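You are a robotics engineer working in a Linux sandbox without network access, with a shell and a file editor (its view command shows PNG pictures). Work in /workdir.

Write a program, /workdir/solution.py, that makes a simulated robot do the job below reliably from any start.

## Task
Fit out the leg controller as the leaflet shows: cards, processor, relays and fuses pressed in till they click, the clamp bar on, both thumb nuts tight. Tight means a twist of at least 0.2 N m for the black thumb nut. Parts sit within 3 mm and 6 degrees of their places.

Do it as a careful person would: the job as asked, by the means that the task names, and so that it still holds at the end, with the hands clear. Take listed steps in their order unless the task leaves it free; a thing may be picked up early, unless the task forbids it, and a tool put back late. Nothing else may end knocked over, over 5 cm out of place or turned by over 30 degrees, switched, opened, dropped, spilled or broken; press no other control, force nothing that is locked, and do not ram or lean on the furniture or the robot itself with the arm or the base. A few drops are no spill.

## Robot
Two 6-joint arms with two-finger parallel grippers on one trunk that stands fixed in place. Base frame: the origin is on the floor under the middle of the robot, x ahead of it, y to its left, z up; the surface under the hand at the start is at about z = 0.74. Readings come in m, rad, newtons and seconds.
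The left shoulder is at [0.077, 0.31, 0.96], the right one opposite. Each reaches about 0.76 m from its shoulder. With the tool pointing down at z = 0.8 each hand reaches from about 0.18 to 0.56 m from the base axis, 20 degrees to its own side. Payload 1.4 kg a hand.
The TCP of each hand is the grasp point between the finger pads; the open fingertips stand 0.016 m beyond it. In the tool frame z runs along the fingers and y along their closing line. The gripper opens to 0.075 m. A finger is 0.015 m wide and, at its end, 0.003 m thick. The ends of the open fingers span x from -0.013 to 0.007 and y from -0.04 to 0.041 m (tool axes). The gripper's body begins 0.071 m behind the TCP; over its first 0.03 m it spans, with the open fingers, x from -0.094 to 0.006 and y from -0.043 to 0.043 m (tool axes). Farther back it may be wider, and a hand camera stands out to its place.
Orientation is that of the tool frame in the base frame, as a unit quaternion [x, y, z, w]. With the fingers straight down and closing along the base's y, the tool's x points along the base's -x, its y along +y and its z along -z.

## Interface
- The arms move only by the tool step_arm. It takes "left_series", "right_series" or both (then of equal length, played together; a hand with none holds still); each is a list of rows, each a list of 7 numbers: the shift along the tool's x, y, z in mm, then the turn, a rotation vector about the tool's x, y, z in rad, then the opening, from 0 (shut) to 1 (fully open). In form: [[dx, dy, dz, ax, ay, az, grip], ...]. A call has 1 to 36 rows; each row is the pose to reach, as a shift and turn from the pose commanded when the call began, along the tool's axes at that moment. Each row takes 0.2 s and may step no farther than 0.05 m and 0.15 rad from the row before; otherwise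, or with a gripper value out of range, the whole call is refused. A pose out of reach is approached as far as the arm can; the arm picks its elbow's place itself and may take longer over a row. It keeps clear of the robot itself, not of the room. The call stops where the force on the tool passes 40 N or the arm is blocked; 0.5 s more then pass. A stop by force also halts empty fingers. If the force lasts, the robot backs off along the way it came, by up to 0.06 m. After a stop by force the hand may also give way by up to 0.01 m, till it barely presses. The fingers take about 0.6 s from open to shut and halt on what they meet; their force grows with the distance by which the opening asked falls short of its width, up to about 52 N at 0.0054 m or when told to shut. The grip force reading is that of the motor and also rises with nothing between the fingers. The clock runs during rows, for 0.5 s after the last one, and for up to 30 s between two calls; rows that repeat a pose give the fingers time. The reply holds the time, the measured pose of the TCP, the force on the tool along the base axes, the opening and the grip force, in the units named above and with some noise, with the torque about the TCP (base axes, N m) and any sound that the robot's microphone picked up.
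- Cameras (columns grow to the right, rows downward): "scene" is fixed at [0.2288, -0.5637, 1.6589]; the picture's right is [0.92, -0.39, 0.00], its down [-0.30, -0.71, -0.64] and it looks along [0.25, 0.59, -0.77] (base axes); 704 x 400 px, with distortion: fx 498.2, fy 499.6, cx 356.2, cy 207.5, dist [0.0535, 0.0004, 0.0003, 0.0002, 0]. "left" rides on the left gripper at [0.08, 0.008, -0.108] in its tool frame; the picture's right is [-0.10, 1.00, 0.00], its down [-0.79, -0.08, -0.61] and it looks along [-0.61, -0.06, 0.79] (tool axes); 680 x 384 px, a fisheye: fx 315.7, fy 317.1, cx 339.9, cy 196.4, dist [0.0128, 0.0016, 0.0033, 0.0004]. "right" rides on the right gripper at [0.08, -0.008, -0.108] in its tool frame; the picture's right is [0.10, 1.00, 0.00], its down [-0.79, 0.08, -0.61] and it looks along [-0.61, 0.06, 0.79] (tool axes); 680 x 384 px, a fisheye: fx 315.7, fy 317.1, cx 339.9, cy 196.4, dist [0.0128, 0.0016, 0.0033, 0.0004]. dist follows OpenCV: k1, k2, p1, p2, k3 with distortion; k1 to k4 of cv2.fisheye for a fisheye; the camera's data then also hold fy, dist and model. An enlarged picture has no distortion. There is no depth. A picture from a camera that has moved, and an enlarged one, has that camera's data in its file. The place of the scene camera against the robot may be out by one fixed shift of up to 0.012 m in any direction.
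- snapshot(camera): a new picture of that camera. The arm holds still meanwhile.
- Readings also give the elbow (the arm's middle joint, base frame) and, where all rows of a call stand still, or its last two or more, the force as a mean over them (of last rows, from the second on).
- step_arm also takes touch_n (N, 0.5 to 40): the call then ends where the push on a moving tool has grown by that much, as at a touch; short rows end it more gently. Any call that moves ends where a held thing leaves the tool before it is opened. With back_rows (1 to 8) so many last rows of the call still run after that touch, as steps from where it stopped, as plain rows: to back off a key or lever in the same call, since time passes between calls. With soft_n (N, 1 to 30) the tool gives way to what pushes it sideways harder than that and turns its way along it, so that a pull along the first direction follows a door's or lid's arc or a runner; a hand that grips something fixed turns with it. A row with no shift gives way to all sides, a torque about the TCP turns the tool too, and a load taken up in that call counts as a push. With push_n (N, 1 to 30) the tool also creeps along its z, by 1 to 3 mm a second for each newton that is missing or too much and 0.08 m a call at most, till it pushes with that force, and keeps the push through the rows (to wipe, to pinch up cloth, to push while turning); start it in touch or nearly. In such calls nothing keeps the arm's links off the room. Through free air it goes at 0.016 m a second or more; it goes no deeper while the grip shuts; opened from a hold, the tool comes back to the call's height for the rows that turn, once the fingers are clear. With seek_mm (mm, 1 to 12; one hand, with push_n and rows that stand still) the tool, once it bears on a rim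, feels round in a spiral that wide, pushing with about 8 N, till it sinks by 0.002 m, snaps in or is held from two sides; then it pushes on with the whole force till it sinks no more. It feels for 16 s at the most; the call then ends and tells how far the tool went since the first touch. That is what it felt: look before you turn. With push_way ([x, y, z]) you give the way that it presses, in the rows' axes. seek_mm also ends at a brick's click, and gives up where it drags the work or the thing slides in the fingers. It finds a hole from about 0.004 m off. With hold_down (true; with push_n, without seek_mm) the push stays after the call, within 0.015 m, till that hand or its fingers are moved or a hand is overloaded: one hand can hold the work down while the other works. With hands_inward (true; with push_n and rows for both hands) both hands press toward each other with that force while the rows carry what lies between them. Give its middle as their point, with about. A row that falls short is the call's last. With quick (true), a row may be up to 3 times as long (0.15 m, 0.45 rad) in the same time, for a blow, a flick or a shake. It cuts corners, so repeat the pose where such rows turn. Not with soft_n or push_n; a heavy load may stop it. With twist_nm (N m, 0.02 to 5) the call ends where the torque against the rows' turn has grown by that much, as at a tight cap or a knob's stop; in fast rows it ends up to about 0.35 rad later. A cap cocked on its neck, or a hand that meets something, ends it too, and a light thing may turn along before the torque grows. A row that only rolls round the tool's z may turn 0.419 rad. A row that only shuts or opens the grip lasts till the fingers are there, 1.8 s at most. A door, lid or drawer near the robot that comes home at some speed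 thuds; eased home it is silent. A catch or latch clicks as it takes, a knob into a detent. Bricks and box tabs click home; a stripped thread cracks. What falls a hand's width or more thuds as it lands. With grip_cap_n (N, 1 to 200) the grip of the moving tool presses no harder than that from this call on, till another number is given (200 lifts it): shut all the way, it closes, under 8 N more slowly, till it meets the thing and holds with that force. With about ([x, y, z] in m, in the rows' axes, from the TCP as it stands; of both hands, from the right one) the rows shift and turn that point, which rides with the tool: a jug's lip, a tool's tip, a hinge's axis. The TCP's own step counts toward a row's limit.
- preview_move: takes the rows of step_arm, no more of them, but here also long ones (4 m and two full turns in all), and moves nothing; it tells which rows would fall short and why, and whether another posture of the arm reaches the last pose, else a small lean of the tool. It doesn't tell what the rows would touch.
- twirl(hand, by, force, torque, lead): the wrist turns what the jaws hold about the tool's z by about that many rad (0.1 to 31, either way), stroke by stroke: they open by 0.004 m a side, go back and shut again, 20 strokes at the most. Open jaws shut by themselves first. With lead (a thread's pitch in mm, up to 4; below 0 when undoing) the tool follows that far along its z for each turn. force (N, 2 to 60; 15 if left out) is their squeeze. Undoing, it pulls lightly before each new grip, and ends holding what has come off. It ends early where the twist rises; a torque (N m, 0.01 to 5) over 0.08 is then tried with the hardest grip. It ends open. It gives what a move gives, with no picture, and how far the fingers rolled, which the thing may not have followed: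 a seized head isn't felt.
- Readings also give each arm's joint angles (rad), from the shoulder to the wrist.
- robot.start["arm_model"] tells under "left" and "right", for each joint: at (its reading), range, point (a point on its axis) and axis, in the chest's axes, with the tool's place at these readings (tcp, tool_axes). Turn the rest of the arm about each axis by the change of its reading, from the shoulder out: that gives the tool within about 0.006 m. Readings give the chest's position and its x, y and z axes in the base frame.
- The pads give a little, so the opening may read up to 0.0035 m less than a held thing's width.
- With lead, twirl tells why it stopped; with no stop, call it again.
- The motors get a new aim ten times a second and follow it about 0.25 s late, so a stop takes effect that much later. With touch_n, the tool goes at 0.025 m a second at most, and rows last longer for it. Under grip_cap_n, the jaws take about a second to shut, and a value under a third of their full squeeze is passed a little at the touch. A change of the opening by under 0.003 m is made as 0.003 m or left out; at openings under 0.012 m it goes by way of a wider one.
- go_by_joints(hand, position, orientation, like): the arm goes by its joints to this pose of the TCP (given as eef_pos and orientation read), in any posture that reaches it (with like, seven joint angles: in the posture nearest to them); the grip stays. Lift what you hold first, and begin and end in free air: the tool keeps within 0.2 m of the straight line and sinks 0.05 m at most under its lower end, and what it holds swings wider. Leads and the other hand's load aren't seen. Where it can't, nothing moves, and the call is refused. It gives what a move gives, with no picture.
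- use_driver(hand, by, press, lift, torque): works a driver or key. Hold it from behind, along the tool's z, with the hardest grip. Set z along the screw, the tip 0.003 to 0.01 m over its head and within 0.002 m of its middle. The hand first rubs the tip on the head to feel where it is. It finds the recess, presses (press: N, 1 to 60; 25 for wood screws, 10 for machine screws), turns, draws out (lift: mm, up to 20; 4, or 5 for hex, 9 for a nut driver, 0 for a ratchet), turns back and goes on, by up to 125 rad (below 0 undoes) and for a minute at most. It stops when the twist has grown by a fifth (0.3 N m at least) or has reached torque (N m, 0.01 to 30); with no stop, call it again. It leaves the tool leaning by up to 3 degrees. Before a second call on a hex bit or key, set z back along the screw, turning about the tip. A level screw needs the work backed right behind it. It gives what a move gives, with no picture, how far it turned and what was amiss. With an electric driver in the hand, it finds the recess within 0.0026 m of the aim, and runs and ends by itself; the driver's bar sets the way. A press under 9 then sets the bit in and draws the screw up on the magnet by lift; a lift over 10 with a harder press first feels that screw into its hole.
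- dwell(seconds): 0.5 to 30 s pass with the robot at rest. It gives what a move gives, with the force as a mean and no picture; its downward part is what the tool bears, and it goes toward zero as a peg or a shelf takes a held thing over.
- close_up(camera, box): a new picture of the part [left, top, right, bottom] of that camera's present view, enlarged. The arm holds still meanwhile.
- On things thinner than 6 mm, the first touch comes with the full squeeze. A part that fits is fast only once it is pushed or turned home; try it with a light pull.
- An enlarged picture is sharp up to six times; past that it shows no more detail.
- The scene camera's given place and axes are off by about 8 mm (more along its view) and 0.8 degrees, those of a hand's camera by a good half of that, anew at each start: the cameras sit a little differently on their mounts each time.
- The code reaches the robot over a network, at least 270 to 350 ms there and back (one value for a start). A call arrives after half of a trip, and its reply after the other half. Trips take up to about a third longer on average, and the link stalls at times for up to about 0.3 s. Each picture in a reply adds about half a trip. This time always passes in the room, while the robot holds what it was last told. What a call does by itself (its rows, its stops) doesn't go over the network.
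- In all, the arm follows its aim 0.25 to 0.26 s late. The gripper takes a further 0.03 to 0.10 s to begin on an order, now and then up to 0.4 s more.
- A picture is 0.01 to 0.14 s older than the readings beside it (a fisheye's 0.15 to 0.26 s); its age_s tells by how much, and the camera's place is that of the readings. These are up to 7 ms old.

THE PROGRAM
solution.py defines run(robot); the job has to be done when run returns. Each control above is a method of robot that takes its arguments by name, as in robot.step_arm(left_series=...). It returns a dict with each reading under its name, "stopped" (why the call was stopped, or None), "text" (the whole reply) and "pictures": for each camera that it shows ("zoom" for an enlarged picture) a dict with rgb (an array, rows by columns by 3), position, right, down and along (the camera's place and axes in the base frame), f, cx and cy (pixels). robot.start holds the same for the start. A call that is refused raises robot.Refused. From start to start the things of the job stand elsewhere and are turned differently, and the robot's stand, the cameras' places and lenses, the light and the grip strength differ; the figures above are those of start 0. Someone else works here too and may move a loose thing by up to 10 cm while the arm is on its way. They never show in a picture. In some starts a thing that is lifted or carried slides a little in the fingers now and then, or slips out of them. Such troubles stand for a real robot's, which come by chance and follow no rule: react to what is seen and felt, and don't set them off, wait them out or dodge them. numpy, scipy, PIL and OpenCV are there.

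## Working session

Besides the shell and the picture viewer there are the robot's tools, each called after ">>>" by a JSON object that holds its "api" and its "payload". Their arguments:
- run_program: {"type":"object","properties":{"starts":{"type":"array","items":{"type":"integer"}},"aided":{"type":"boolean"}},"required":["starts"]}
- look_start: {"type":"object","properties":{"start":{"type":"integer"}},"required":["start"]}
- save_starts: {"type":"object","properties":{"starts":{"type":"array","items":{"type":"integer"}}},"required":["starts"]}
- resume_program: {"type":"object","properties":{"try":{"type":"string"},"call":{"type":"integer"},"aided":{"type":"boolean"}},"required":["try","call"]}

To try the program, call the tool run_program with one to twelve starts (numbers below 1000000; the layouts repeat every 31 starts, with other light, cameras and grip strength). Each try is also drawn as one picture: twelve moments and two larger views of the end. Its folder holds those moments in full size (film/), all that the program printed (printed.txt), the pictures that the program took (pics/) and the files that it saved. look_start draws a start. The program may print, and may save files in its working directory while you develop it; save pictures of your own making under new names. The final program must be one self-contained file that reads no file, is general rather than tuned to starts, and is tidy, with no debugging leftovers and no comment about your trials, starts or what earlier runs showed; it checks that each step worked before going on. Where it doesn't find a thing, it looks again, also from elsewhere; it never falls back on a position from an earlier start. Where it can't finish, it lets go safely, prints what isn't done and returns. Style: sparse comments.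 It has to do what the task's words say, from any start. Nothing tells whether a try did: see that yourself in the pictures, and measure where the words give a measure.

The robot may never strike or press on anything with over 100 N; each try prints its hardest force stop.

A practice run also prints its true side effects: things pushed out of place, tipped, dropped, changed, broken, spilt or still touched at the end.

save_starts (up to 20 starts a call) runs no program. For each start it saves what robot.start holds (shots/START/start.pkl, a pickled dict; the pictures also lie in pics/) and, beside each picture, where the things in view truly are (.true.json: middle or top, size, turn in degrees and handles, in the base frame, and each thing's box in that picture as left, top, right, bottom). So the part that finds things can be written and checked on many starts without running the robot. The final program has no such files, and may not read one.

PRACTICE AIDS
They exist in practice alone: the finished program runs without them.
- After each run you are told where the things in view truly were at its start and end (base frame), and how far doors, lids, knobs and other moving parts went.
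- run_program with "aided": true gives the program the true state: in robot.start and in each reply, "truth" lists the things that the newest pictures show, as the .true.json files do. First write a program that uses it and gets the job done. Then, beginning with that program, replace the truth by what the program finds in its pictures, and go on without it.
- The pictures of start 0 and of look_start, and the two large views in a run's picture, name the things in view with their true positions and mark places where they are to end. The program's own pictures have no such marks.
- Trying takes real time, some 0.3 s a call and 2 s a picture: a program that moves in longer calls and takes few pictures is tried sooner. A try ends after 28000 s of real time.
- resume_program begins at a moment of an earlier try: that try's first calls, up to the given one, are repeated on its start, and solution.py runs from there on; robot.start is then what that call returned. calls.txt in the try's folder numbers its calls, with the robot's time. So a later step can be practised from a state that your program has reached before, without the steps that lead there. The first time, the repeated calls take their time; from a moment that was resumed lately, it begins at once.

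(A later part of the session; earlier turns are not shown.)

```bash
cd /workdir; cat src/10_geom* src/20_model* src/25_things* src/27_kinds*
```

```text
import copy
import functools
import itertools
import math

import cv2
import numpy as np
from scipy.spatial.transform import Rotation

# Lengths are in mm throughout; poses are 4 x 4 matrices.

DEBUG = False
DEG = math.pi / 180
EX, EY, EZ = np.eye(3)


def unit(v):
    v = np.asarray(v, float)
    return v / (np.linalg.norm(v, axis=-1, keepdims=True) + 1e-12)


def norm(v):
    return float(np.linalg.norm(v))


def rot(w):
    return cv2.Rodrigues(np.asarray(w, float))[0]


def rotvec(R):
    return Rotation.from_matrix(R).as_rotvec()


def angle(Ra, Rb):
    return math.acos(max(-1.0, min(1.0, (float((Ra * Rb).sum()) - 1) / 2)))


def pose(R=None, p=(0, 0, 0)):
    T = np.eye(4)
    if R is not None:
        T[:3, :3] = R
    T[:3, 3] = p
    return T


def inv(T):
    return pose(T[:3, :3].T, -T[:3, :3].T @ T[:3, 3])


def apply(T, pts):
    return np.asarray(pts, float) @ T[:3, :3].T + T[:3, 3]


def spread(poses, pts):
    """The points under each of many poses."""
    return np.asarray(pts, float) @ poses[:, :3, :3].transpose(0, 2, 1) + poses[:, None, :3, 3]


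def poses_of(R, p):
    T = np.zeros((len(R), 4, 4))
    T[:, :3, :3], T[:, :3, 3], T[:, 3, 3] = R, p, 1
    return T


def backed(T, d):
    """A tool pose drawn back along its fingers."""
    return T @ pose(None, [0, 0, -d])


def shifted(T, d):
    return pose(T[:3, :3], T[:3, 3] + d)


def turned(T, w, about):
    R = rot(w)
    return pose(R @ T[:3, :3], R @ (T[:3, 3] - about) + about)


def between(A, B, s):
    w = rotvec(A[:3, :3].T @ B[:3, :3])
    return pose(A[:3, :3] @ rot(w * s), A[:3, 3] + (B[:3, 3] - A[:3, 3]) * s)


def yaw_of(T):
    return math.atan2(T[1, 0], T[0, 0])


def wrap(a):
    return (a + math.pi) % (2 * math.pi) - math.pi


def frame(z, y):
    z = unit(z)
    y = unit(y - z * np.dot(y, z))
    return np.column_stack([np.cross(y, z), y, z])


# ---------------------------------------------------------------- kinematics

ARM_BASE = {'left': np.array([60., 300., 960.]), 'right': np.array([60., -300., 960.])}
SHOULDER, UPPER, FORE, ELBOW_BEND, WRIST = 20.0, 264.0, 252.3, 0.2402, 74.0
TCP_IN_WRIST = np.array([44.0, 0.0, 166.3])
Q_LOW = np.array([-2.4, -1.536, 0.035, -1.536, -1.536, -2.059])
Q_HIGH = np.array([2.4, 2.059, 2.75, 1.536, 1.536, 2.059])


def ik_many(hand, R, p, offset=0.0):
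    """Joint angles for n tool poses, and how far (rad) each stays from the arm's limits."""
    W = p - R @ TCP_IN_WRIST - ARM_BASE[hand]
    az = np.arctan2(W[:, 1], W[:, 0])
    c, s = np.cos(az), np.sin(az)
    x, z = R[:, :, 0], R[:, :, 2]
    zr, zn = z[:, 0] * c + z[:, 1] * s, z[:, 1] * c - z[:, 0] * s
    pitch = np.arctan2(zr, z[:, 2]) % (2 * math.pi)
    pitch = np.where(pitch > 5.5, pitch - 2 * math.pi, pitch)
    sp, cp = np.sin(pitch), np.cos(pitch)
    x0 = np.column_stack([cp * c, cp * s, -sp])
    roll = np.arctan2((np.cross(x0, x) * z).sum(1), (x0 * x).sum(1))
    r = np.hypot(W[:, 0], W[:, 1]) - WRIST * sp - SHOULDER
    h = W[:, 2] - WRIST * cp
    d = np.hypot(r, h)
    bend = np.arccos(np.clip((d * d - UPPER ** 2 - FORE ** 2) / (2 * UPPER * FORE), -1, 1))
    q2 = np.arctan2(r, h) - np.arctan2(FORE * np.sin(bend), UPPER + FORE * np.cos(bend))
    q3 = bend + ELBOW_BEND
    q = np.column_stack([az, q2, q3, pitch - q2 - q3, np.arcsin(np.clip(zn, -1, 1)), roll]) - offset
    margin = np.minimum(q - Q_LOW, Q_HIGH - q).min(1)
    return q, np.minimum(margin, np.minimum((UPPER + FORE - d - 2) / 80, q[:, 2] - ELBOW_BEND - 0.15))


def ik(hand, T):
    q, margin = ik_many(hand, T[None, :3, :3], T[None, :3, 3])
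    return q[0], float(margin[0])


def fk(hand, q):
    """The tool's pose, and each joint's point and axis."""
    radial = np.array([math.cos(q[0]), math.sin(q[0]), 0])
    side = np.array([-radial[1], radial[0], 0])

    def along(a):
        return radial * math.sin(a) + EZ * math.cos(a)

    shoulder = ARM_BASE[hand] + SHOULDER * radial
    elbow = shoulder + UPPER * along(q[1])
    wrist = elbow + FORE * along(q[1] + q[2] - ELBOW_BEND)
    d = along(q[1] + q[2] + q[3])
    centre = wrist + WRIST * d
    z = d * math.cos(q[4]) + side * math.sin(q[4])
    x0 = along(q[1] + q[2] + q[3] + math.pi / 2)
    y0 = side * math.cos(q[4]) - d * math.sin(q[4])
    c, s = math.cos(q[5]), math.sin(q[5])
    R = np.column_stack([x0 * c + y0 * s, y0 * c - x0 * s, z])
    points = np.array([ARM_BASE[hand], shoulder, elbow, wrist, centre, centre])
    return pose(R, centre + R @ TCP_IN_WRIST), points, np.array([EZ, side, side, side, -x0, z])


def jacobian(hand, q):
    T, points, axes = fk(hand, q)
    return np.vstack([np.cross(axes, T[:3, 3] - points).T, axes.T])
# ---------------------------------------------------------------- solid models

MATERIALS = ['purple', 'red', 'orange', 'yellow', 'green', 'blue', 'gold', 'metal', 'black',
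             'white', 'cream', 'pcb', 'mat', 'grey', 'slot', 'brass', 'finger', 'dark']
MAT = {name: i for i, name in enumerate(MATERIALS)}
NOTHING = len(MATERIALS)


class Solid:
    """A convex body between two polygons; `soft` is the radius its edges are rounded by."""

    def __init__(self, low, high, material, soft=0.0, smooth=False, weight=1.0):
        n = len(low)
        self.verts = np.vstack([low, high]).astype(float)
        self.material, self.soft, self.weight = MAT[material], soft, weight
        i = np.arange(n)
        j = (i + 1) % n
        v = self.verts
        normals = unit(np.vstack([np.cross(v[j + n] - v[i], v[i + n] - v[j]),
                                  np.cross(v[i] - v[0], v[j] - v[0]).sum(0),
                                  np.cross(v[i + n] - v[n], v[j + n] - v[n]).sum(0)]))
        on = np.vstack([(v[i] + v[j] + v[i + n] + v[j + n]) / 4, v[:n].mean(0), v[n:].mean(0)])
        self.normals = normals * np.sign((normals * (on - v.mean(0))).sum(1))[:, None]
        self.offsets = (self.normals * on).sum(1) + soft
        self.edges = np.vstack([np.c_[i, j, i, i * 0 + n], np.c_[i + n, j + n, i, i * 0 + n + 1],
                                np.c_[j, j + n, i, j]])
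        self.sharp = np.r_[np.full(2 * n, soft == 0), np.full(n, soft == 0 and not smooth)]


def box(x, y, z, material, soft=0.0, weight=1.0):
    (x0, x1), (y0, y1), (z0, z1) = [(min(a) + soft, max(a) - soft) for a in (x, y, z)]
    ring = [(x0, y0), (x1, y0), (x1, y1), (x0, y1)]
    return Solid([(*c, z0) for c in ring], [(*c, z1) for c in ring], material, soft, weight=weight)


def span(middle, width):
    return middle - width / 2, middle + width / 2


def slit(x, y, z, weight=1.0):
    return box(x, y, (z - 0.02, z + 0.02), 'slot', weight=weight)


def rod(centre, radius, ends, material, axis=2, sides=16, weight=1.0):
    a = np.arange(sides) * 2 * math.pi / sides
    smooth = sides > 8
    ring = (1 + smooth * 3.3 / sides ** 2) * np.c_[np.cos(a), np.sin(a)]
    low, high = [np.insert(centre + r * ring, axis, e, axis=1) for r, e in zip(np.broadcast_to(radius, 2), ends)]
    return Solid(low, high, material, smooth=smooth, weight=weight)


class Model:
    def __init__(self, solids):
        self.solids = solids
        first_vert = np.cumsum([0] + [len(s.verts) for s in solids])
        self.first_face = np.cumsum([0] + [len(s.normals) for s in solids])[:-1]
        self.verts = np.vstack([s.verts for s in solids])
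        self.normals = np.vstack([s.normals for s in solids])
        self.offsets = np.concatenate([s.offsets for s in solids])
        self.cores = np.concatenate([s.offsets - s.soft for s in solids])
        self.edges = np.vstack([s.edges + [v, v, f, f]
                                for s, v, f in zip(solids, first_vert, self.first_face)])
        self.sharp = np.concatenate([s.sharp for s in solids])
        self.owner = np.concatenate([np.full(len(s.edges), i) for i, s in enumerate(solids)])
        self.material = np.array([s.material for s in solids])
        self.soft = np.array([s.soft for s in solids])
        self.weight = np.array([s.weight for s in solids])
        self.low = np.array([s.verts.min(0) - s.soft for s in solids])
        self.high = np.array([s.verts.max(0) + s.soft for s in solids])
        self.odd = [i for i, s in enumerate(solids)
                    if len(s.normals) != 6 or np.abs(s.normals).max(1).min() < 0.99999]
        self.centre = (self.low.min(0) + self.high.max(0)) / 2
        self.radius = norm(self.high.max(0) - self.centre)

    def cast(self, origin, rays):
        """Depth and solid index of the first hit of each ray (inf and -1 for a miss)."""
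        depth, index = np.full(len(rays), np.inf), np.full(len(rays), -1)
        to = self.centre - origin
        near = np.flatnonzero(to @ to - (rays @ to) ** 2 / (rays * rays).sum(1) < self.radius ** 2)
        if not len(near):
            return depth, index
        d = rays[near]
        over = (1 / np.where(np.abs(d) < 1e-9, 1e-9, d)).astype(np.float32)
        enter, leave = np.float32(0), np.float32(1e9)
        for k in range(3):
            a = over[:, k, None] * (self.low[:, k] - origin[k]).astype(np.float32)
            b = over[:, k, None] * (self.high[:, k] - origin[k]).astype(np.float32)
            enter, leave = np.maximum(enter, np.minimum(a, b)), np.minimum(leave, np.maximum(a, b))
        enter[enter > leave] = np.inf
        for i in self.odd:
            some = np.flatnonzero(enter[:, i] < np.inf)
            if len(some):
                s = self.solids[i]
                slope = d[some] @ s.normals.T + 1e-12
                t = (s.offsets - s.normals @ origin) / slope
                first = np.where(slope < 0, t, 0).max(1)
                enter[some, i] = np.where(first <= np.where(slope > 0, t, 1e9).min(1), first, np.inf)
        best = enter.argmin(1)
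        depth[near] = enter[np.arange(len(near)), best]
        index[near] = np.where(depth[near] < np.inf, best, -1)
        return depth, index

    def glancing(self, origin, rays, depth, index):
        """Which of these hits meet their face so flatly that it may mirror the room."""
        flat = np.zeros(len(rays), bool)
        for i in np.unique(index[index >= 0]):
            some, s = np.flatnonzero(index == i), self.solids[i]
            face = ((origin + rays[some] * depth[some, None]) @ s.normals.T - s.offsets).argmax(1)
            flat[some] = (s.normals[face] * unit(rays[some])).sum(1) > -0.48
        return flat

    def distance(self, pts):
        """A lower bound of the distance from each point to the model; negative inside."""
        flat = np.float32(pts.reshape(-1, 3).T)
        nearest = np.full(flat.shape[1], np.inf, np.float32)
        for s in self.solids:
            np.minimum(nearest, (np.float32(s.normals) @ flat - np.float32(s.offsets[:, None])).max(0), out=nearest)
        return nearest.reshape(pts.shape[:-1])

    @functools.lru_cache(None)
    def wire(self, pitch):
        """Points along the edges, at most `pitch` apart."""
        pts = []
        for s in self.solids:
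            verts = s.verts + np.sign(s.verts - s.verts.mean(0)) * s.soft
            pts += [np.linspace(a, b, int(norm(b - a) / pitch) + 2) for a, b in verts[s.edges[:, :2]]]
        pts = np.vstack(pts)
        return pts[np.unique(np.round(pts / (0.6 * pitch)), axis=0, return_index=True)[1]]


def cast_all(things, origin, rays):
    """First hits among (model, pose) pairs: depth, material, thing and solid."""
    n = len(rays)
    depth, material = np.full(n, np.inf), np.full(n, NOTHING)
    thing, solid = np.full(n, -1), np.full(n, -1)
    for k, (model, T) in enumerate(things):
        d, i = model.cast((origin - T[:3, 3]) @ T[:3, :3], rays @ T[:3, :3])
        nearer = d < depth
        depth[nearer], material[nearer] = d[nearer], model.material[i[nearer]]
        thing[nearer], solid[nearer] = k, i[nearer]
    return depth, material, thing, solid
# ---------------------------------------------------------------- the things

FINGER = [(16, -5.5, 2.63), (-9.2, -28.7, 7.2), (-20, -36.6, 11.4), (-35, -51.3, 17.8),
          (-46, -71, 22.4), (-56, -91, 22.8)]    # z, x of the swept edge, thickness
TIP_Z, FINGER_EDGE = 16.0, 6.2


def pad_relief(z):
    return -0.32 + (TIP_Z - z) * 0.0386


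@functools.lru_cache(400)
def gripper_model(gap):
    solids = []
    for s in (-1, 1):
        rings = [[(x, s * (gap / 2 + y), z) for x, y in ((FINGER_EDGE, pad_relief(z)), (FINGER_EDGE, out),
                                                         (swept, out), (swept, pad_relief(z)))]
                 for z, swept, out in FINGER]
        for k in range(5):
            solids.append(Solid(rings[k + 1], rings[k], 'finger', weight=float(k < 4)))
            solids[-1].sharp[:] = False
        solids.append(box((-90, 6), (s * gap / 2, s * (gap / 2 + 23)), (-66, -54), 'finger', weight=0))
    solids += [box((-94, 6), (-48, 48), (-80, -66), 'finger', weight=0),
               rod((-44, 0), 30, (-200, -80), 'finger', sides=8, weight=0)]
    return Model(solids)


TABLE = 740.0
FUSE_COLOURS = ['yellow', 'green', 'orange', 'red']
PCB_TOP, POST_TOP, STUD_TOP, BAR_HEIGHT = 23.6, 70.3, 90.0, 8.0
CARD_SEATS = [(-54 + 36 * i, 42, 32.6) for i in range(4)]
FUSE_SEATS = [(-102 + 26 * i, -38, 35.6) for i in range(4)]
RELAY_SEATS = [(62, -38, 34.6), (100, -38, 34.6)]
PROCESSOR_SEAT = (18, -38, 32.0)
POSTS = [(-100, 42), (100, 42)]


def chassis_model():
    z = PCB_TOP
    solids = [box((-118, 118), (-73, 73), (z - 1.5, z), 'pcb'),
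              box((-120, 120), (-75, 75), (0, 20), 'metal', weight=0),
              box(span(7, 6), (-63.6, -22.6), (z, 32), 'black'),
              box(span(29, 6), (-63.6, -12.6), (z, 32), 'black')]
    for x, y, top in CARD_SEATS:
        solids += [box(span(x, 14), span(y, 48), (z, top), 'white'),
                   slit(span(x, 1.9), (y - 19.2, y - 6.9), top), slit(span(x, 1.9), (y - 3.2, y + 19.1), top)]
    for (x, y, top), colour in zip(FUSE_SEATS, FUSE_COLOURS):
        solids += [box(span(x, 13), span(y, 34), (z, top), 'black'),
                   box(span(x, 13), span(-61, 7.2), (z, z + 0.1), colour)]
        solids += [slit(span(x, 1.3), span(y + s * 8.2, 8.3), top) for s in (-1, 1)]
    for x, y, top in RELAY_SEATS:
        solids.append(box(span(x, 25), span(y, 31), (z, top), 'cream'))
        solids += [slit(span(x + a, 1.3), span(y + b, 6.6), top) for a in (-6, 6) for b in (-8, 8)]
    for post in POSTS:
        solids += [rod(post, 6.35, (z, POST_TOP), 'brass', sides=6), rod(post, 3, (POST_TOP, STUD_TOP), 'metal')]
    return Model(solids)


def board_solids():
    return [box(span(0, 250), span(0, 200.6), (10.9, 11), 'mat'),
            box(span(0, 250), span(0, 200), (0, 10.9), 'metal', weight=0),
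            box(span(0, 250), (95.2, 101), (11, 25.5), 'grey', weight=0.3)]


def card_board_model():
    solids = board_solids() + [box(span(x, 11), span(8, 30), (11, 19), 'grey') for x in (-67, 67)]
    for x in (-84, -28, 28, 84):
        solids += [box(span(x, 17), span(-58.1, 50), (11, 20.1), 'grey'), slit(span(x, 2.1), span(-58.1, 39.6), 20.1)]
    return Model(solids)


def fuse_board_model():
    solids = board_solids() + [box(span(-72, 32), span(25, 56), (11, 19.3), 'grey', weight=0.3)]
    for x in (-84, -28, 28, 84):
        solids += [box(span(x, 14.1), span(-62.1, 36), (11, 23.2), 'grey'), slit(span(x, 1.6), span(-62.1, 25.5), 23.2)]
    for x in (5, 77):
        solids.append(box(span(x, 26.1), span(24.9, 34.2), (11, 22), 'grey'))
        solids += [slit(span(x + a, 1.6), span(24.9, 23.5), 22) for a in (-6, 6)]
    return Model(solids)


def card_model():
    solids = [box(span(0, 1.55), (-22, 22), (3.8, 38), 'purple'), box((-3.92, 6.92), (-22, 22), (0, 3.8), 'purple'),
              box(span(0, 1.55), (-19, -7.1), (-7.55, 0), 'gold'), box(span(0, 1.55), (-2.9, 19), (-7.55, 0), 'gold'),
              box((0.78, 3.1), span(0, 30.2), (13, 36), 'metal')]
    solids += [box((3.1, 9.04), span(4.785 * i, 1.5), (13, 36), 'metal') for i in range(-3, 4)]
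    solids += [rod((y, 8.4), 3.1, (0.78, 6.7), 'black', axis=0, sides=12) for y in (-13, -4)]
    solids += [box((-2.04, -0.78), span(y, w), span(z, w), 'black')
               for y, z, w in ((0, 22, 10), (13, 10, 5), (-14, 10, 5), (14, 30, 4))]
    return Model(solids)


def processor_model():
    solids = [box((-14, 14), (-27, 27), (2.5, 4), 'red'), box(span(0, 8.5), (-27, -19.7), (4, 7.5), 'metal', 0.8),
              box((-9, 9), span(4, 26), (4, 6.7), 'black')]
    solids += [box((-9, 9), span(4.03 + 4.07 * i, 1.6), (6.7, 16), 'black') for i in range(-3, 4)]
    for x, end in ((-11, 13.4), (11, 23.5)):
        solids += [box(span(x, 2.54), (-23.6, end), (0, 2.5), 'black'),
                   box(span(x, 0.6), (-22.6, end - 1), (-7, 0), 'gold', weight=0.3)]
    return Model(solids)


def relay_model():
    return Model([box(span(0, 22.1), span(0, 28), (0, 25), 'blue', 1.05)] +
                 [box(span(x, 0.85), span(y, 6.2), (-10, 0), 'metal') for x in (-6, 6) for y in (-8, 8)])


def fuse_model(colour):
    return Model([box(span(0, 8.4), span(0, 28.8), (0, 19.5), colour, 0.7),
                  box(span(0, 9.4), span(0, 29), (17.8, 21), colour, 0.6)] +
                 [box(span(0, 0.8), span(y, 7.8), (-10.8, 0), 'metal') for y in (-8.2, 8.2)])


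def bar_model():
    a = np.linspace(-1, 1, 9) * math.pi / 2
    end = np.c_[100 + 10 * np.cos(a), 10 * np.sin(a)]
    low, high = [np.c_[np.vstack([end, -end]), np.full(18, z)] for z in (0, BAR_HEIGHT)]
    return Model([Solid(low, high, 'orange', smooth=True)] +
                 [rod((x, 0), 3.3, span(z, 0.04), 'slot', sides=12) for x in (-100, 100) for z in (0, BAR_HEIGHT)])


def nut_model():
    return Model([rod((0, 0), 12.6, (5, 14), 'dark', sides=20), rod((0, 0), (12.6, 12), (14, 15), 'dark', sides=20),
                  rod((0, 0), 7.3, (0, 5), 'gold'),
                  rod((0, 0), 3.2, span(15, 0.04), 'slot', sides=12), rod((0, 0), 3.6, span(0, 0.04), 'slot', sides=12)])


CHASSIS, CARD_BOARD, FUSE_BOARD = chassis_model(), card_board_model(), fuse_board_model()
CARD, PROCESSOR, RELAY, BAR, NUT = card_model(), processor_model(), relay_model(), bar_model(), nut_model()
FUSES = {colour: fuse_model(colour) for colour in FUSE_COLOURS}
LEAFLET = Model([Solid(*[[(x + a, y, z) for a, y in ((0, -210), (2, -210), (2, 210), (0, 210))]
                         for x, z in ((0, 7), (148.5, 264))], 'white')])
LEAFLET_FOOT = Model([box((0, 50), span(0, 420), (0, 1), 'white'), box((-30, 0), span(0, 460), (0, 1), 'mat')])
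class Kind:
    """A sort of part: its looks, its seats on the chassis, and the pairs of faces that it can be held by.

    A pair of faces is (axis, the box between them as three ranges, what it costs to use it).
    `travel` is how far the part sinks from where it first touches its seat;
    `fussiness` is the cost per mm of holding it off its middle meanwhile.
    """

    def __init__(self, name, model, colours, seats, travel, faces, turns=1, flips=False, fussiness=0.1):
        self.name, self.model, self.colours, self.travel, self.faces = name, model, colours, travel, faces
        self.seats = [pose(None, seat) for seat in seats]
        self.symmetries = np.array([pose(rot(EZ * 2 * math.pi * k / turns)) for k in range(turns)])
        if flips:
            over = turned(np.eye(4), EX * math.pi, model.centre)
            self.symmetries = np.vstack([self.symmetries, self.symmetries @ over])
        self.round, self.fussiness = turns > 4, fussiness
        self.body = (model.low[0] + model.high[0]) / 2

    def nearest(self, T, like):
        """Of the poses that look the same as T, the one that is turned most like another."""
        if self.round:
            return pose(frame(T[:3, 2], like[:3, 1]), T[:3, 3])
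        return min(T @ self.symmetries, key=lambda S: angle(S[:3, :3], like[:3, :3]))

    def turn(self, A, B):
        return angle(self.nearest(A, B)[:3, :3], B[:3, :3])

    def tumbled(self, T):
        """The other ways that the body can lie in the same place."""
        out = []
        for R in Rotation.create_group('O').as_matrix():
            S = T @ pose(R, self.body - R @ self.body)
            if all(self.turn(S, other) > 0.5 for other in out):
                out.append(S)
        return out

    def laid_flat(self, T):
        up = T[:3, np.abs(T[2, :3]).argmax()]
        return turned(T, np.cross(up, EZ) * np.sign(up[2]), apply(T, self.body))


CARDS = Kind('motor card', CARD, ['purple', 'gold'], CARD_SEATS, 7.55,
             [(0, [(-1.2, 9), (-15, 15), (13, 36)], 0), (1, [(-0.8, 0.8), (-22, 22), (0, 38)], 0.3),
              (1, [(1, 9), (-15.1, 15.1), (13, 36)], 0.2), (2, [(-0.8, 0.8), (-2, 19), (-7.5, 38)], 4)])
PROCESSORS = Kind('processor', PROCESSOR, ['red', 'black'], [PROCESSOR_SEAT], 7.0,
                  [(0, [(-9, 9), (-9, 17), (4, 16)], 0), (1, [(-9, 9), (-9, 17), (4, 16)], 0),
                   (0, [(-14, 14), (-27, 27), (2.5, 4)], 0.4), (1, [(-14, 14), (-27, 27), (2.5, 4)], 0.8)])
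RELAYS = Kind('relay', RELAY, ['blue'], RELAY_SEATS, 10.0,
              [(0, [(-11, 11), (-14, 14), (0, 25)], 0), (1, [(-11, 11), (-14, 14), (0, 25)], 0),
               (2, [(-6.5, 6.5), (-11, 11), (-10, 25)], 4)], turns=2)
FUSE_KINDS = [Kind(colour + ' fuse', FUSES[colour], [colour], [seat], 10.8,
                   [(0, [(-4.3, 4.3), (-14.4, 14.4), (0, 21)], 0), (1, [(-4.2, 4.2), (-14.4, 14.4), (0, 21)], 0),
                    (2, [(-0.4, 0.4), (-12, 12), (-10.8, 21)], 4)], turns=2)
              for colour, seat in zip(FUSE_COLOURS, FUSE_SEATS)][::-1]
BARS = Kind('clamp bar', BAR, ['orange'], [(0, 42, POST_TOP)], STUD_TOP - POST_TOP,
            [(1, [(-90, 90), (-10, 10), (0, 8)], 0), (2, [(-90, 90), (-10, 10), (0, 8)], 1)], turns=2, flips=True,
            fussiness=0)
NUTS = Kind('thumb nut', NUT, ['dark', 'gold'], [(*post, POST_TOP + BAR_HEIGHT) for post in POSTS],
            STUD_TOP - POST_TOP - BAR_HEIGHT,
            [(1, [(-0.5, 0.5), (-12.7, 12.7), (5, 15)], 0), (2, [(-6, 6), (-6, 6), (0, 15)], 1)], turns=24)
HOLDERS = ([(CARDS, CARD_BOARD, (x, -58.1, 20.1)) for x in (-84, -28, 28, 84)] +
           [(PROCESSORS, FUSE_BOARD, (-72, 25, 19.3))] + [(RELAYS, FUSE_BOARD, (x, 24.9, 22)) for x in (5, 77)] +
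           [(kind, FUSE_BOARD, (x, -62.1, 23.2)) for kind in FUSE_KINDS for x in (-84, -28, 28, 84)])
KINDS = [CARDS, PROCESSORS, RELAYS, *FUSE_KINDS, BARS, NUTS]
```

```bash
cd /workdir; cat src/40_arm*
```

```text
# ---------------------------------------------------------------- the arms

HANDS = ('left', 'right')
SIDE = {'left': 1, 'right': -1}
DOWN = np.diag([-1.0, 1.0, -1.0])
FULL_GAP = 75.0
BASE_PLAY = 0.15 * DEG
JOINT_STIFFNESS = np.array([80, 80, 80, 10, 10, 10]) * 1000.0    # N mm / rad


class Trouble(Exception):
    """A step did not work as meant."""


class Awkward(Trouble):
    """A part cannot be fitted as it is held."""


class Lost(Trouble):
    """A part is no longer at `point`."""

    def __init__(self, text, point):
        super().__init__(text)
        self.point = point


def camera_pose(picture):
    u, _, v = np.linalg.svd(np.column_stack([picture['right'], picture['down'], picture['along']]))
    return pose(u @ v, np.array(picture['position']) * 1000)


def tool_pose(reply, hand):
    return pose(Rotation.from_quat(reply[hand + '_orientation']).as_matrix(),
                np.array(reply[hand + '_eef_pos']) * 1000)


class Estimate:
    """A Kalman filter over both arms' errors and the places of the things that lie flat on the table.

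    Per arm: joint offsets, a shift of the whole arm, a shift of the tool, and the joints' passing play.
    """
    OFFSET, SHIFT, TOOL, PLAY = slice(0, 6), slice(6, 9), slice(9, 12), slice(12, 18)
    PLAY_SD = np.array([0.1, 0.15, 0.25, 0.25, 0.15, 0.12]) * DEG
    MARKS = (CHASSIS, CARD_BOARD, FUSE_BOARD)

    def __init__(self):
        arm = np.r_[np.array([1, 1.2, 1.2, 3, 2, 4]) * DEG, 10, 10, 5, 1, 0.5, 1, self.PLAY_SD]
        self.x = np.zeros(45)
        self.P = np.diag(np.r_[arm, arm, np.ones(9)] ** 2)
        self.found = {}

    @staticmethod
    def of_arm(hand):
        return 18 * HANDS.index(hand) + np.arange(18)

    def of_mark(self, model):
        return 36 + 3 * self.MARKS.index(model) + np.arange(3)

    def place(self, model):
        turn, x, y = self.x[self.of_mark(model)]
        return pose(rot(EZ * turn), [x, y, TABLE])

    def add(self, model, T):
        i = self.of_mark(model)
        self.x[i] = yaw_of(T), T[0, 3], T[1, 3]
        self.fix(model)
        self.P[i, i] = (10 * DEG) ** 2, 40 ** 2, 40 ** 2
        self.found[model] = True

    def loosen(self, model, shift, turn):
        i = self.of_mark(model)
        self.P[i, i] += np.array([turn * DEG, shift, shift]) ** 2

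    def fix(self, model):
        i = self.of_mark(model)
        self.P[i], self.P[:, i] = 0, 0

    def moved(self, hand, change):
        """The joints' play is partly new after a move."""
        i = self.of_arm(hand)[self.PLAY]
        keep = np.exp(-(np.abs(change) + 0.002) / 0.03)
        self.x[i] *= keep
        self.P[i] *= keep[:, None]
        self.P[:, i] *= keep
        self.P[i, i] += self.PLAY_SD ** 2 * (1 - keep ** 2)

    def jacobian(self, model, hand, q, at):
        """How a mark seems to turn about `at` and to shift, for each error, as that hand's camera sees it."""
        T, points, axes = fk(hand, q)
        J = np.zeros((6, len(self.x)))
        arm, (turn, x, y) = self.of_arm(hand), self.of_mark(model)
        J[:, arm[self.OFFSET]] = J[:, arm[self.PLAY]] = -np.vstack([axes.T, np.cross(axes, at - points).T])
        J[3:, arm[self.SHIFT]], J[3:, arm[self.TOOL]] = -np.eye(3), -T[:3, :3]
        J[2, turn], J[3:, turn] = 1, np.cross(EZ, at - self.place(model)[:3, 3])
        J[3, x] = J[4, y] = 1
        return J

    def update(self, J, error, noise):
        S = J @ self.P @ J.T + noise
        K = self.P @ J.T @ np.linalg.inv(S)
        self.x += K @ error
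        self.P -= K @ S @ K.T
        self.P = (self.P + self.P.T) / 2


class Arm:
    def __init__(self, robot, hand, estimate):
        self.robot, self.hand, self.estimate = robot, hand, estimate
        self.reading = self.aim = tool_pose(robot.start, hand)
        self.q = ik(hand, self.reading)[0]
        self.slack = 0.0
        self.mount = self.given_mount = inv(self.reading) @ camera_pose(robot.start['pictures'][hand])
        self.take(robot.start)
        self.opening = FULL_GAP
        self.heard = ''
        self.gain = np.ones(3)
        self.settled = self.adrift = False
        self.part = None

    def take(self, reply):
        self.gap = reply[self.hand + '_finger_gap'] * 1000
        self.angles = reply[self.hand + '_joint angles']
        self.force = np.array(reply.get(self.hand + '_mean force', reply[self.hand + '_contact_force']))
        self.note(tool_pose(reply, self.hand))

    def note(self, reading):
        q = ik(self.hand, reading)[0]
        self.slack = float(np.clip(self.slack - (q[0] - self.q[0]), -BASE_PLAY, BASE_PLAY))
        self.reading, self.q = reading, q

    def joint_error(self):
        x = self.estimate.x[self.estimate.of_arm(self.hand)]
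        return x[Estimate.OFFSET] + x[Estimate.PLAY] + [self.slack, 0, 0, 0, 0, 0]

    def pose_at(self, q):
        """Where the tool truly is at these joint readings."""
        x = self.estimate.x[self.estimate.of_arm(self.hand)]
        T = fk(self.hand, q + self.joint_error())[0]
        return shifted(T, x[Estimate.SHIFT] + T[:3, :3] @ x[Estimate.TOOL])

    @property
    def pose(self):
        return self.pose_at(self.q)

    def joints(self, poses):
        """The joint readings that put the tool truly at these poses, and their margins."""
        x = self.estimate.x[self.estimate.of_arm(self.hand)]
        R, p = poses[:, :3, :3], poses[:, :3, 3]
        q, margin = ik_many(self.hand, R, p - x[Estimate.SHIFT] - R @ x[Estimate.TOOL], self.joint_error())
        return q, margin

    def joints_at(self, T):
        q, margin = self.joints(T[None])
        return q[0], float(margin[0])

    def command(self, T):
        return fk(self.hand, self.joints_at(T)[0])[0]

    def rows(self, aims):
        back = inv(self.aim)
        grip = float(np.clip(self.opening / FULL_GAP, 0, 1))
        return [[*map(float, np.r_[(back @ T)[:3, 3], rotvec((back @ T)[:3, :3])]), grip] for T in aims]

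    def after(self, reply, aim):
        """Take in the reply to a move; gives why it was stopped, if it was."""
        before = self.q
        self.take(reply)
        self.heard += str(reply.get('heard') or '')
        self.aim = self.reading if reply['stopped'] else aim
        if reply['stopped']:
            self.adrift = 'is now the measured one' not in reply['stopped']
        self.estimate.moved(self.hand, self.q - before)
        DEBUG and (reply['stopped'] or reply.get('heard')) and print('      !', reply['stopped'], reply.get('heard'))
        return reply['stopped']

    def send(self, aims, **options):
        return self.after(self.robot.step_arm(**{self.hand + '_series': self.rows(aims)}, **options), aims[-1])

    def play(self, aims, **options):
        """Run through commanded poses, in as many calls as it takes."""
        for i in range(0, len(aims), 36):
            stopped = self.send(aims[i:i + 36], **options)
            if stopped:
                raise Trouble(f'the {self.hand} arm was {stopped}')

    def straight(self, goal, pace, start=None):
        start = self.aim if start is None else start
        n = int(max(norm(goal[:3, 3] - start[:3, 3]) / pace, angle(goal[:3, :3], start[:3, :3]) / min(0.12, pace / 60)))
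        return [between(start, goal, (i + 1) / (n + 1)) for i in range(n + 1)]

    def line(self, T, pace=25.0, hold=0, **options):
        """Move straight to the true pose T, `pace` mm a row."""
        goal = self.command(T)
        self.play(self.straight(goal, pace) + [goal] * hold, **options)

    @property
    def empty(self):
        return self.gap < 2.5

    @property
    def lead(self):
        return self.aim[:3, 3] - self.reading[:3, 3]

    def glide(self, T, stride, pace, within=1.0, tries=2):
        """Go to the true pose T in strides, each of which makes up for sag and friction; False if held up."""
        start, last, free = self.pose, self.q, None
        n = int(norm(T[:3, 3] - start[:3, 3]) / stride) + 1
        for k in range(1, n + tries + 1):
            q = self.joints_at(between(start, T, min(k / n, 1)))[0]
            goal = fk(self.hand, ik(self.hand, self.aim)[0] + q - last + 0.75 * (last - self.q))[0]
            self.play(self.straight(goal, pace if k < n else pace / 2) + [goal])
            last, free = q, self.lead if free is None else free
            DEBUG > 1 and print('        glide', k, n, (self.pose[:3, 3] - between(start, T, min(k / n, 1))[:3, 3]).round(1), self.lead.round(1))
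            if norm(self.lead - free) > 10:
                return False
            if k >= n and norm(self.pose[:3, 3] - T[:3, 3]) < within:
                break
        return True

    def feel(self, force, width):
        """Bear down and feel round for a hole."""
        down = [float(c) for c in -self.aim[2, :3]]
        stopped = self.send([self.aim] * 2, push_n=force, seek_mm=width, push_way=down)
        # The command has crept by an unknown amount; a stop draws it back to the tool.
        for _ in range(3):
            stopped = stopped or self.send(self.straight(shifted(self.aim, -14 * EZ), 2), touch_n=0.5)

    def pressing(self, T, force, at):
        """The command with which the tool, held at T, pushes down on the point `at` with that force."""
        q, force = self.joints_at(T)[0], -force * EZ
        torques = jacobian(self.hand, q).T @ np.r_[force, np.cross(at - T[:3, 3], force)]
        return fk(self.hand, q + torques / JOINT_STIFFNESS)[0]

    def push(self, T, force, at):
        """Press down; a force that bends the wrist too far to be kept up is given for a moment only."""
        goal = self.pressing(T, force, at)
        bend = angle(goal[:3, :3], self.command(T)[:3, :3])
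        kept = self.pressing(T, force * min(1.0, 0.3 / bend), at)
        jab = (self.straight(goal, 25, kept) + [goal] + self.straight(kept, 25, goal)) * (bend > 0.3)
        self.play(self.straight(kept, 6) + jab + [kept] * 2)

    def relax(self):
        self.play(self.straight(self.reading, 8) + [self.reading])

    def anchor(self):
        """Give the present aim as an absolute pose, where the robot may have changed the command by itself."""
        reply = self.robot.go_by_joints(hand=self.hand, position=list(map(float, self.aim[:3, 3] / 1000)),
                                        orientation=list(map(float, Rotation.from_matrix(self.aim[:3, :3]).as_quat())),
                                        like=self.angles)
        self.adrift = False
        self.after(reply, self.aim)
        DEBUG and print('      anchored', self.lead.round(1), round(angle(self.aim[:3, :3], self.reading[:3, :3]) / DEG, 1))

    def sweep(self, goals, hold=0):
        """Move joint by joint through the given joint readings, slowing down at the end."""
        if self.adrift:
            self.anchor()
        way = [ik(self.hand, self.aim)[0]]
        for goal in goals:
            way += list(np.linspace(way[-1], goal, int(np.abs(goal - way[-1]).max() / 0.008) + 2)[1:])
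        poses = [fk(self.hand, q)[0] for q in way[::-1]]
        aims, pace = [poses[0]], 0.12
        for T in poses[1:-1]:
            if max(norm(T[:3, 3] - aims[-1][:3, 3]) / 34, angle(T[:3, :3], aims[-1][:3, :3]) / 0.115) > pace:
                aims.append(T)
                pace = min(1.0, pace * 1.8)
        self.play(aims[::-1] + aims[:1] * hold)

    def grip(self, opening, **options):
        self.opening = min(opening, FULL_GAP)
        self.play([self.aim], **options)

    def screens(self):
        return [(gripper_model(round(self.gap * 2) / 2), inv(self.mount))]

    def look(self, point=None, radius=None):
        """An enlarged picture of what lies within `radius` of a point, or of all that the camera can give."""
        uv, half = np.array([340.0, 194.0]), 190
        if point is not None:
            v = apply(inv(self.pose @ self.mount), point)
            uv += 316 * math.atan2(math.hypot(v[0], v[1]), v[2]) * unit(v[:2])
            half = int(np.clip(316 * math.atan2(radius, norm(v)), 57, 190))
        u, v = np.clip(uv, half, [680 - half, 384 - half])
        picture = self.robot.close_up(camera=self.hand, box=[int(c) for c in (u - half, v - half, u + half, v + half)])
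        picture = picture['pictures']['zoom']
        self.given = camera_pose(picture)
        self.note(self.given @ inv(self.given_mount))
        view = View(picture, self.pose @ self.mount, self.gain, self.screens())
        view.arm, view.q = self, self.q
        return view

    def calibrate(self):
        """Find where the camera truly sits by looking at the open fingers."""
        self.opening = FULL_GAP
        self.play([self.aim] * 6)
        reading = self.reading
        view = self.look()
        self.given_mount = inv(reading) @ self.given
        self.note(reading)
        view.T, view.screens = self.mount, []
        fit = fit_pose(gripper_model(round(self.gap, 1)), np.eye(4), [view], error=14, held=stiffness(0.5, 6), count=500)
        if fit.quality > 0.5:
            self.mount = inv(fit.T) @ self.mount
        return fit.quality > 0.5

    def correct(self, model, fit, view, pull=None):
        """Take a fit of a mark into the estimate; `pull` is the information that drew the fit to its known place."""
        known = self.estimate.place(model)
        centre = apply(known, model.centre)
        J = self.estimate.jacobian(model, self.hand, view.q + self.joint_error(), centre)
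        noise = np.linalg.inv(fit.info + stiffness(30, 300))
        off = np.r_[rotvec(fit.T[:3, :3] @ known[:3, :3].T), fit.centre - centre]
        if pull is not None:
            off += noise @ pull @ off
        floor = stiffness(0.03, 0.05) if model is CHASSIS else stiffness(0.3, 0.4)
        self.estimate.update(J, off, noise + np.linalg.inv(floor))
        view.T = self.pose_at(view.q) @ self.mount

    def locate(self, model, view, others=()):
        """Correct the estimate, and the view's pose, by a mark as the view shows it."""
        known = self.estimate.place(model)
        centre = apply(known, model.centre)
        J = self.estimate.jacobian(model, self.hand, view.q + self.joint_error(), centre)
        doubt = J @ self.estimate.P @ J.T
        error = 3 * math.sqrt(np.trace(doubt[3:, 3:]) / 2 + np.trace(doubt[:3, :3]) * 50 ** 2)
        held = np.linalg.inv(doubt * 4)
        fit = fit_pose(model, known, [view], others, np.clip(error, 2.5, 16), held=held, count=500)
        if fit.quality > 0.4 and fit.seen > 50:
            self.correct(model, fit, view, held)
        return fit
```

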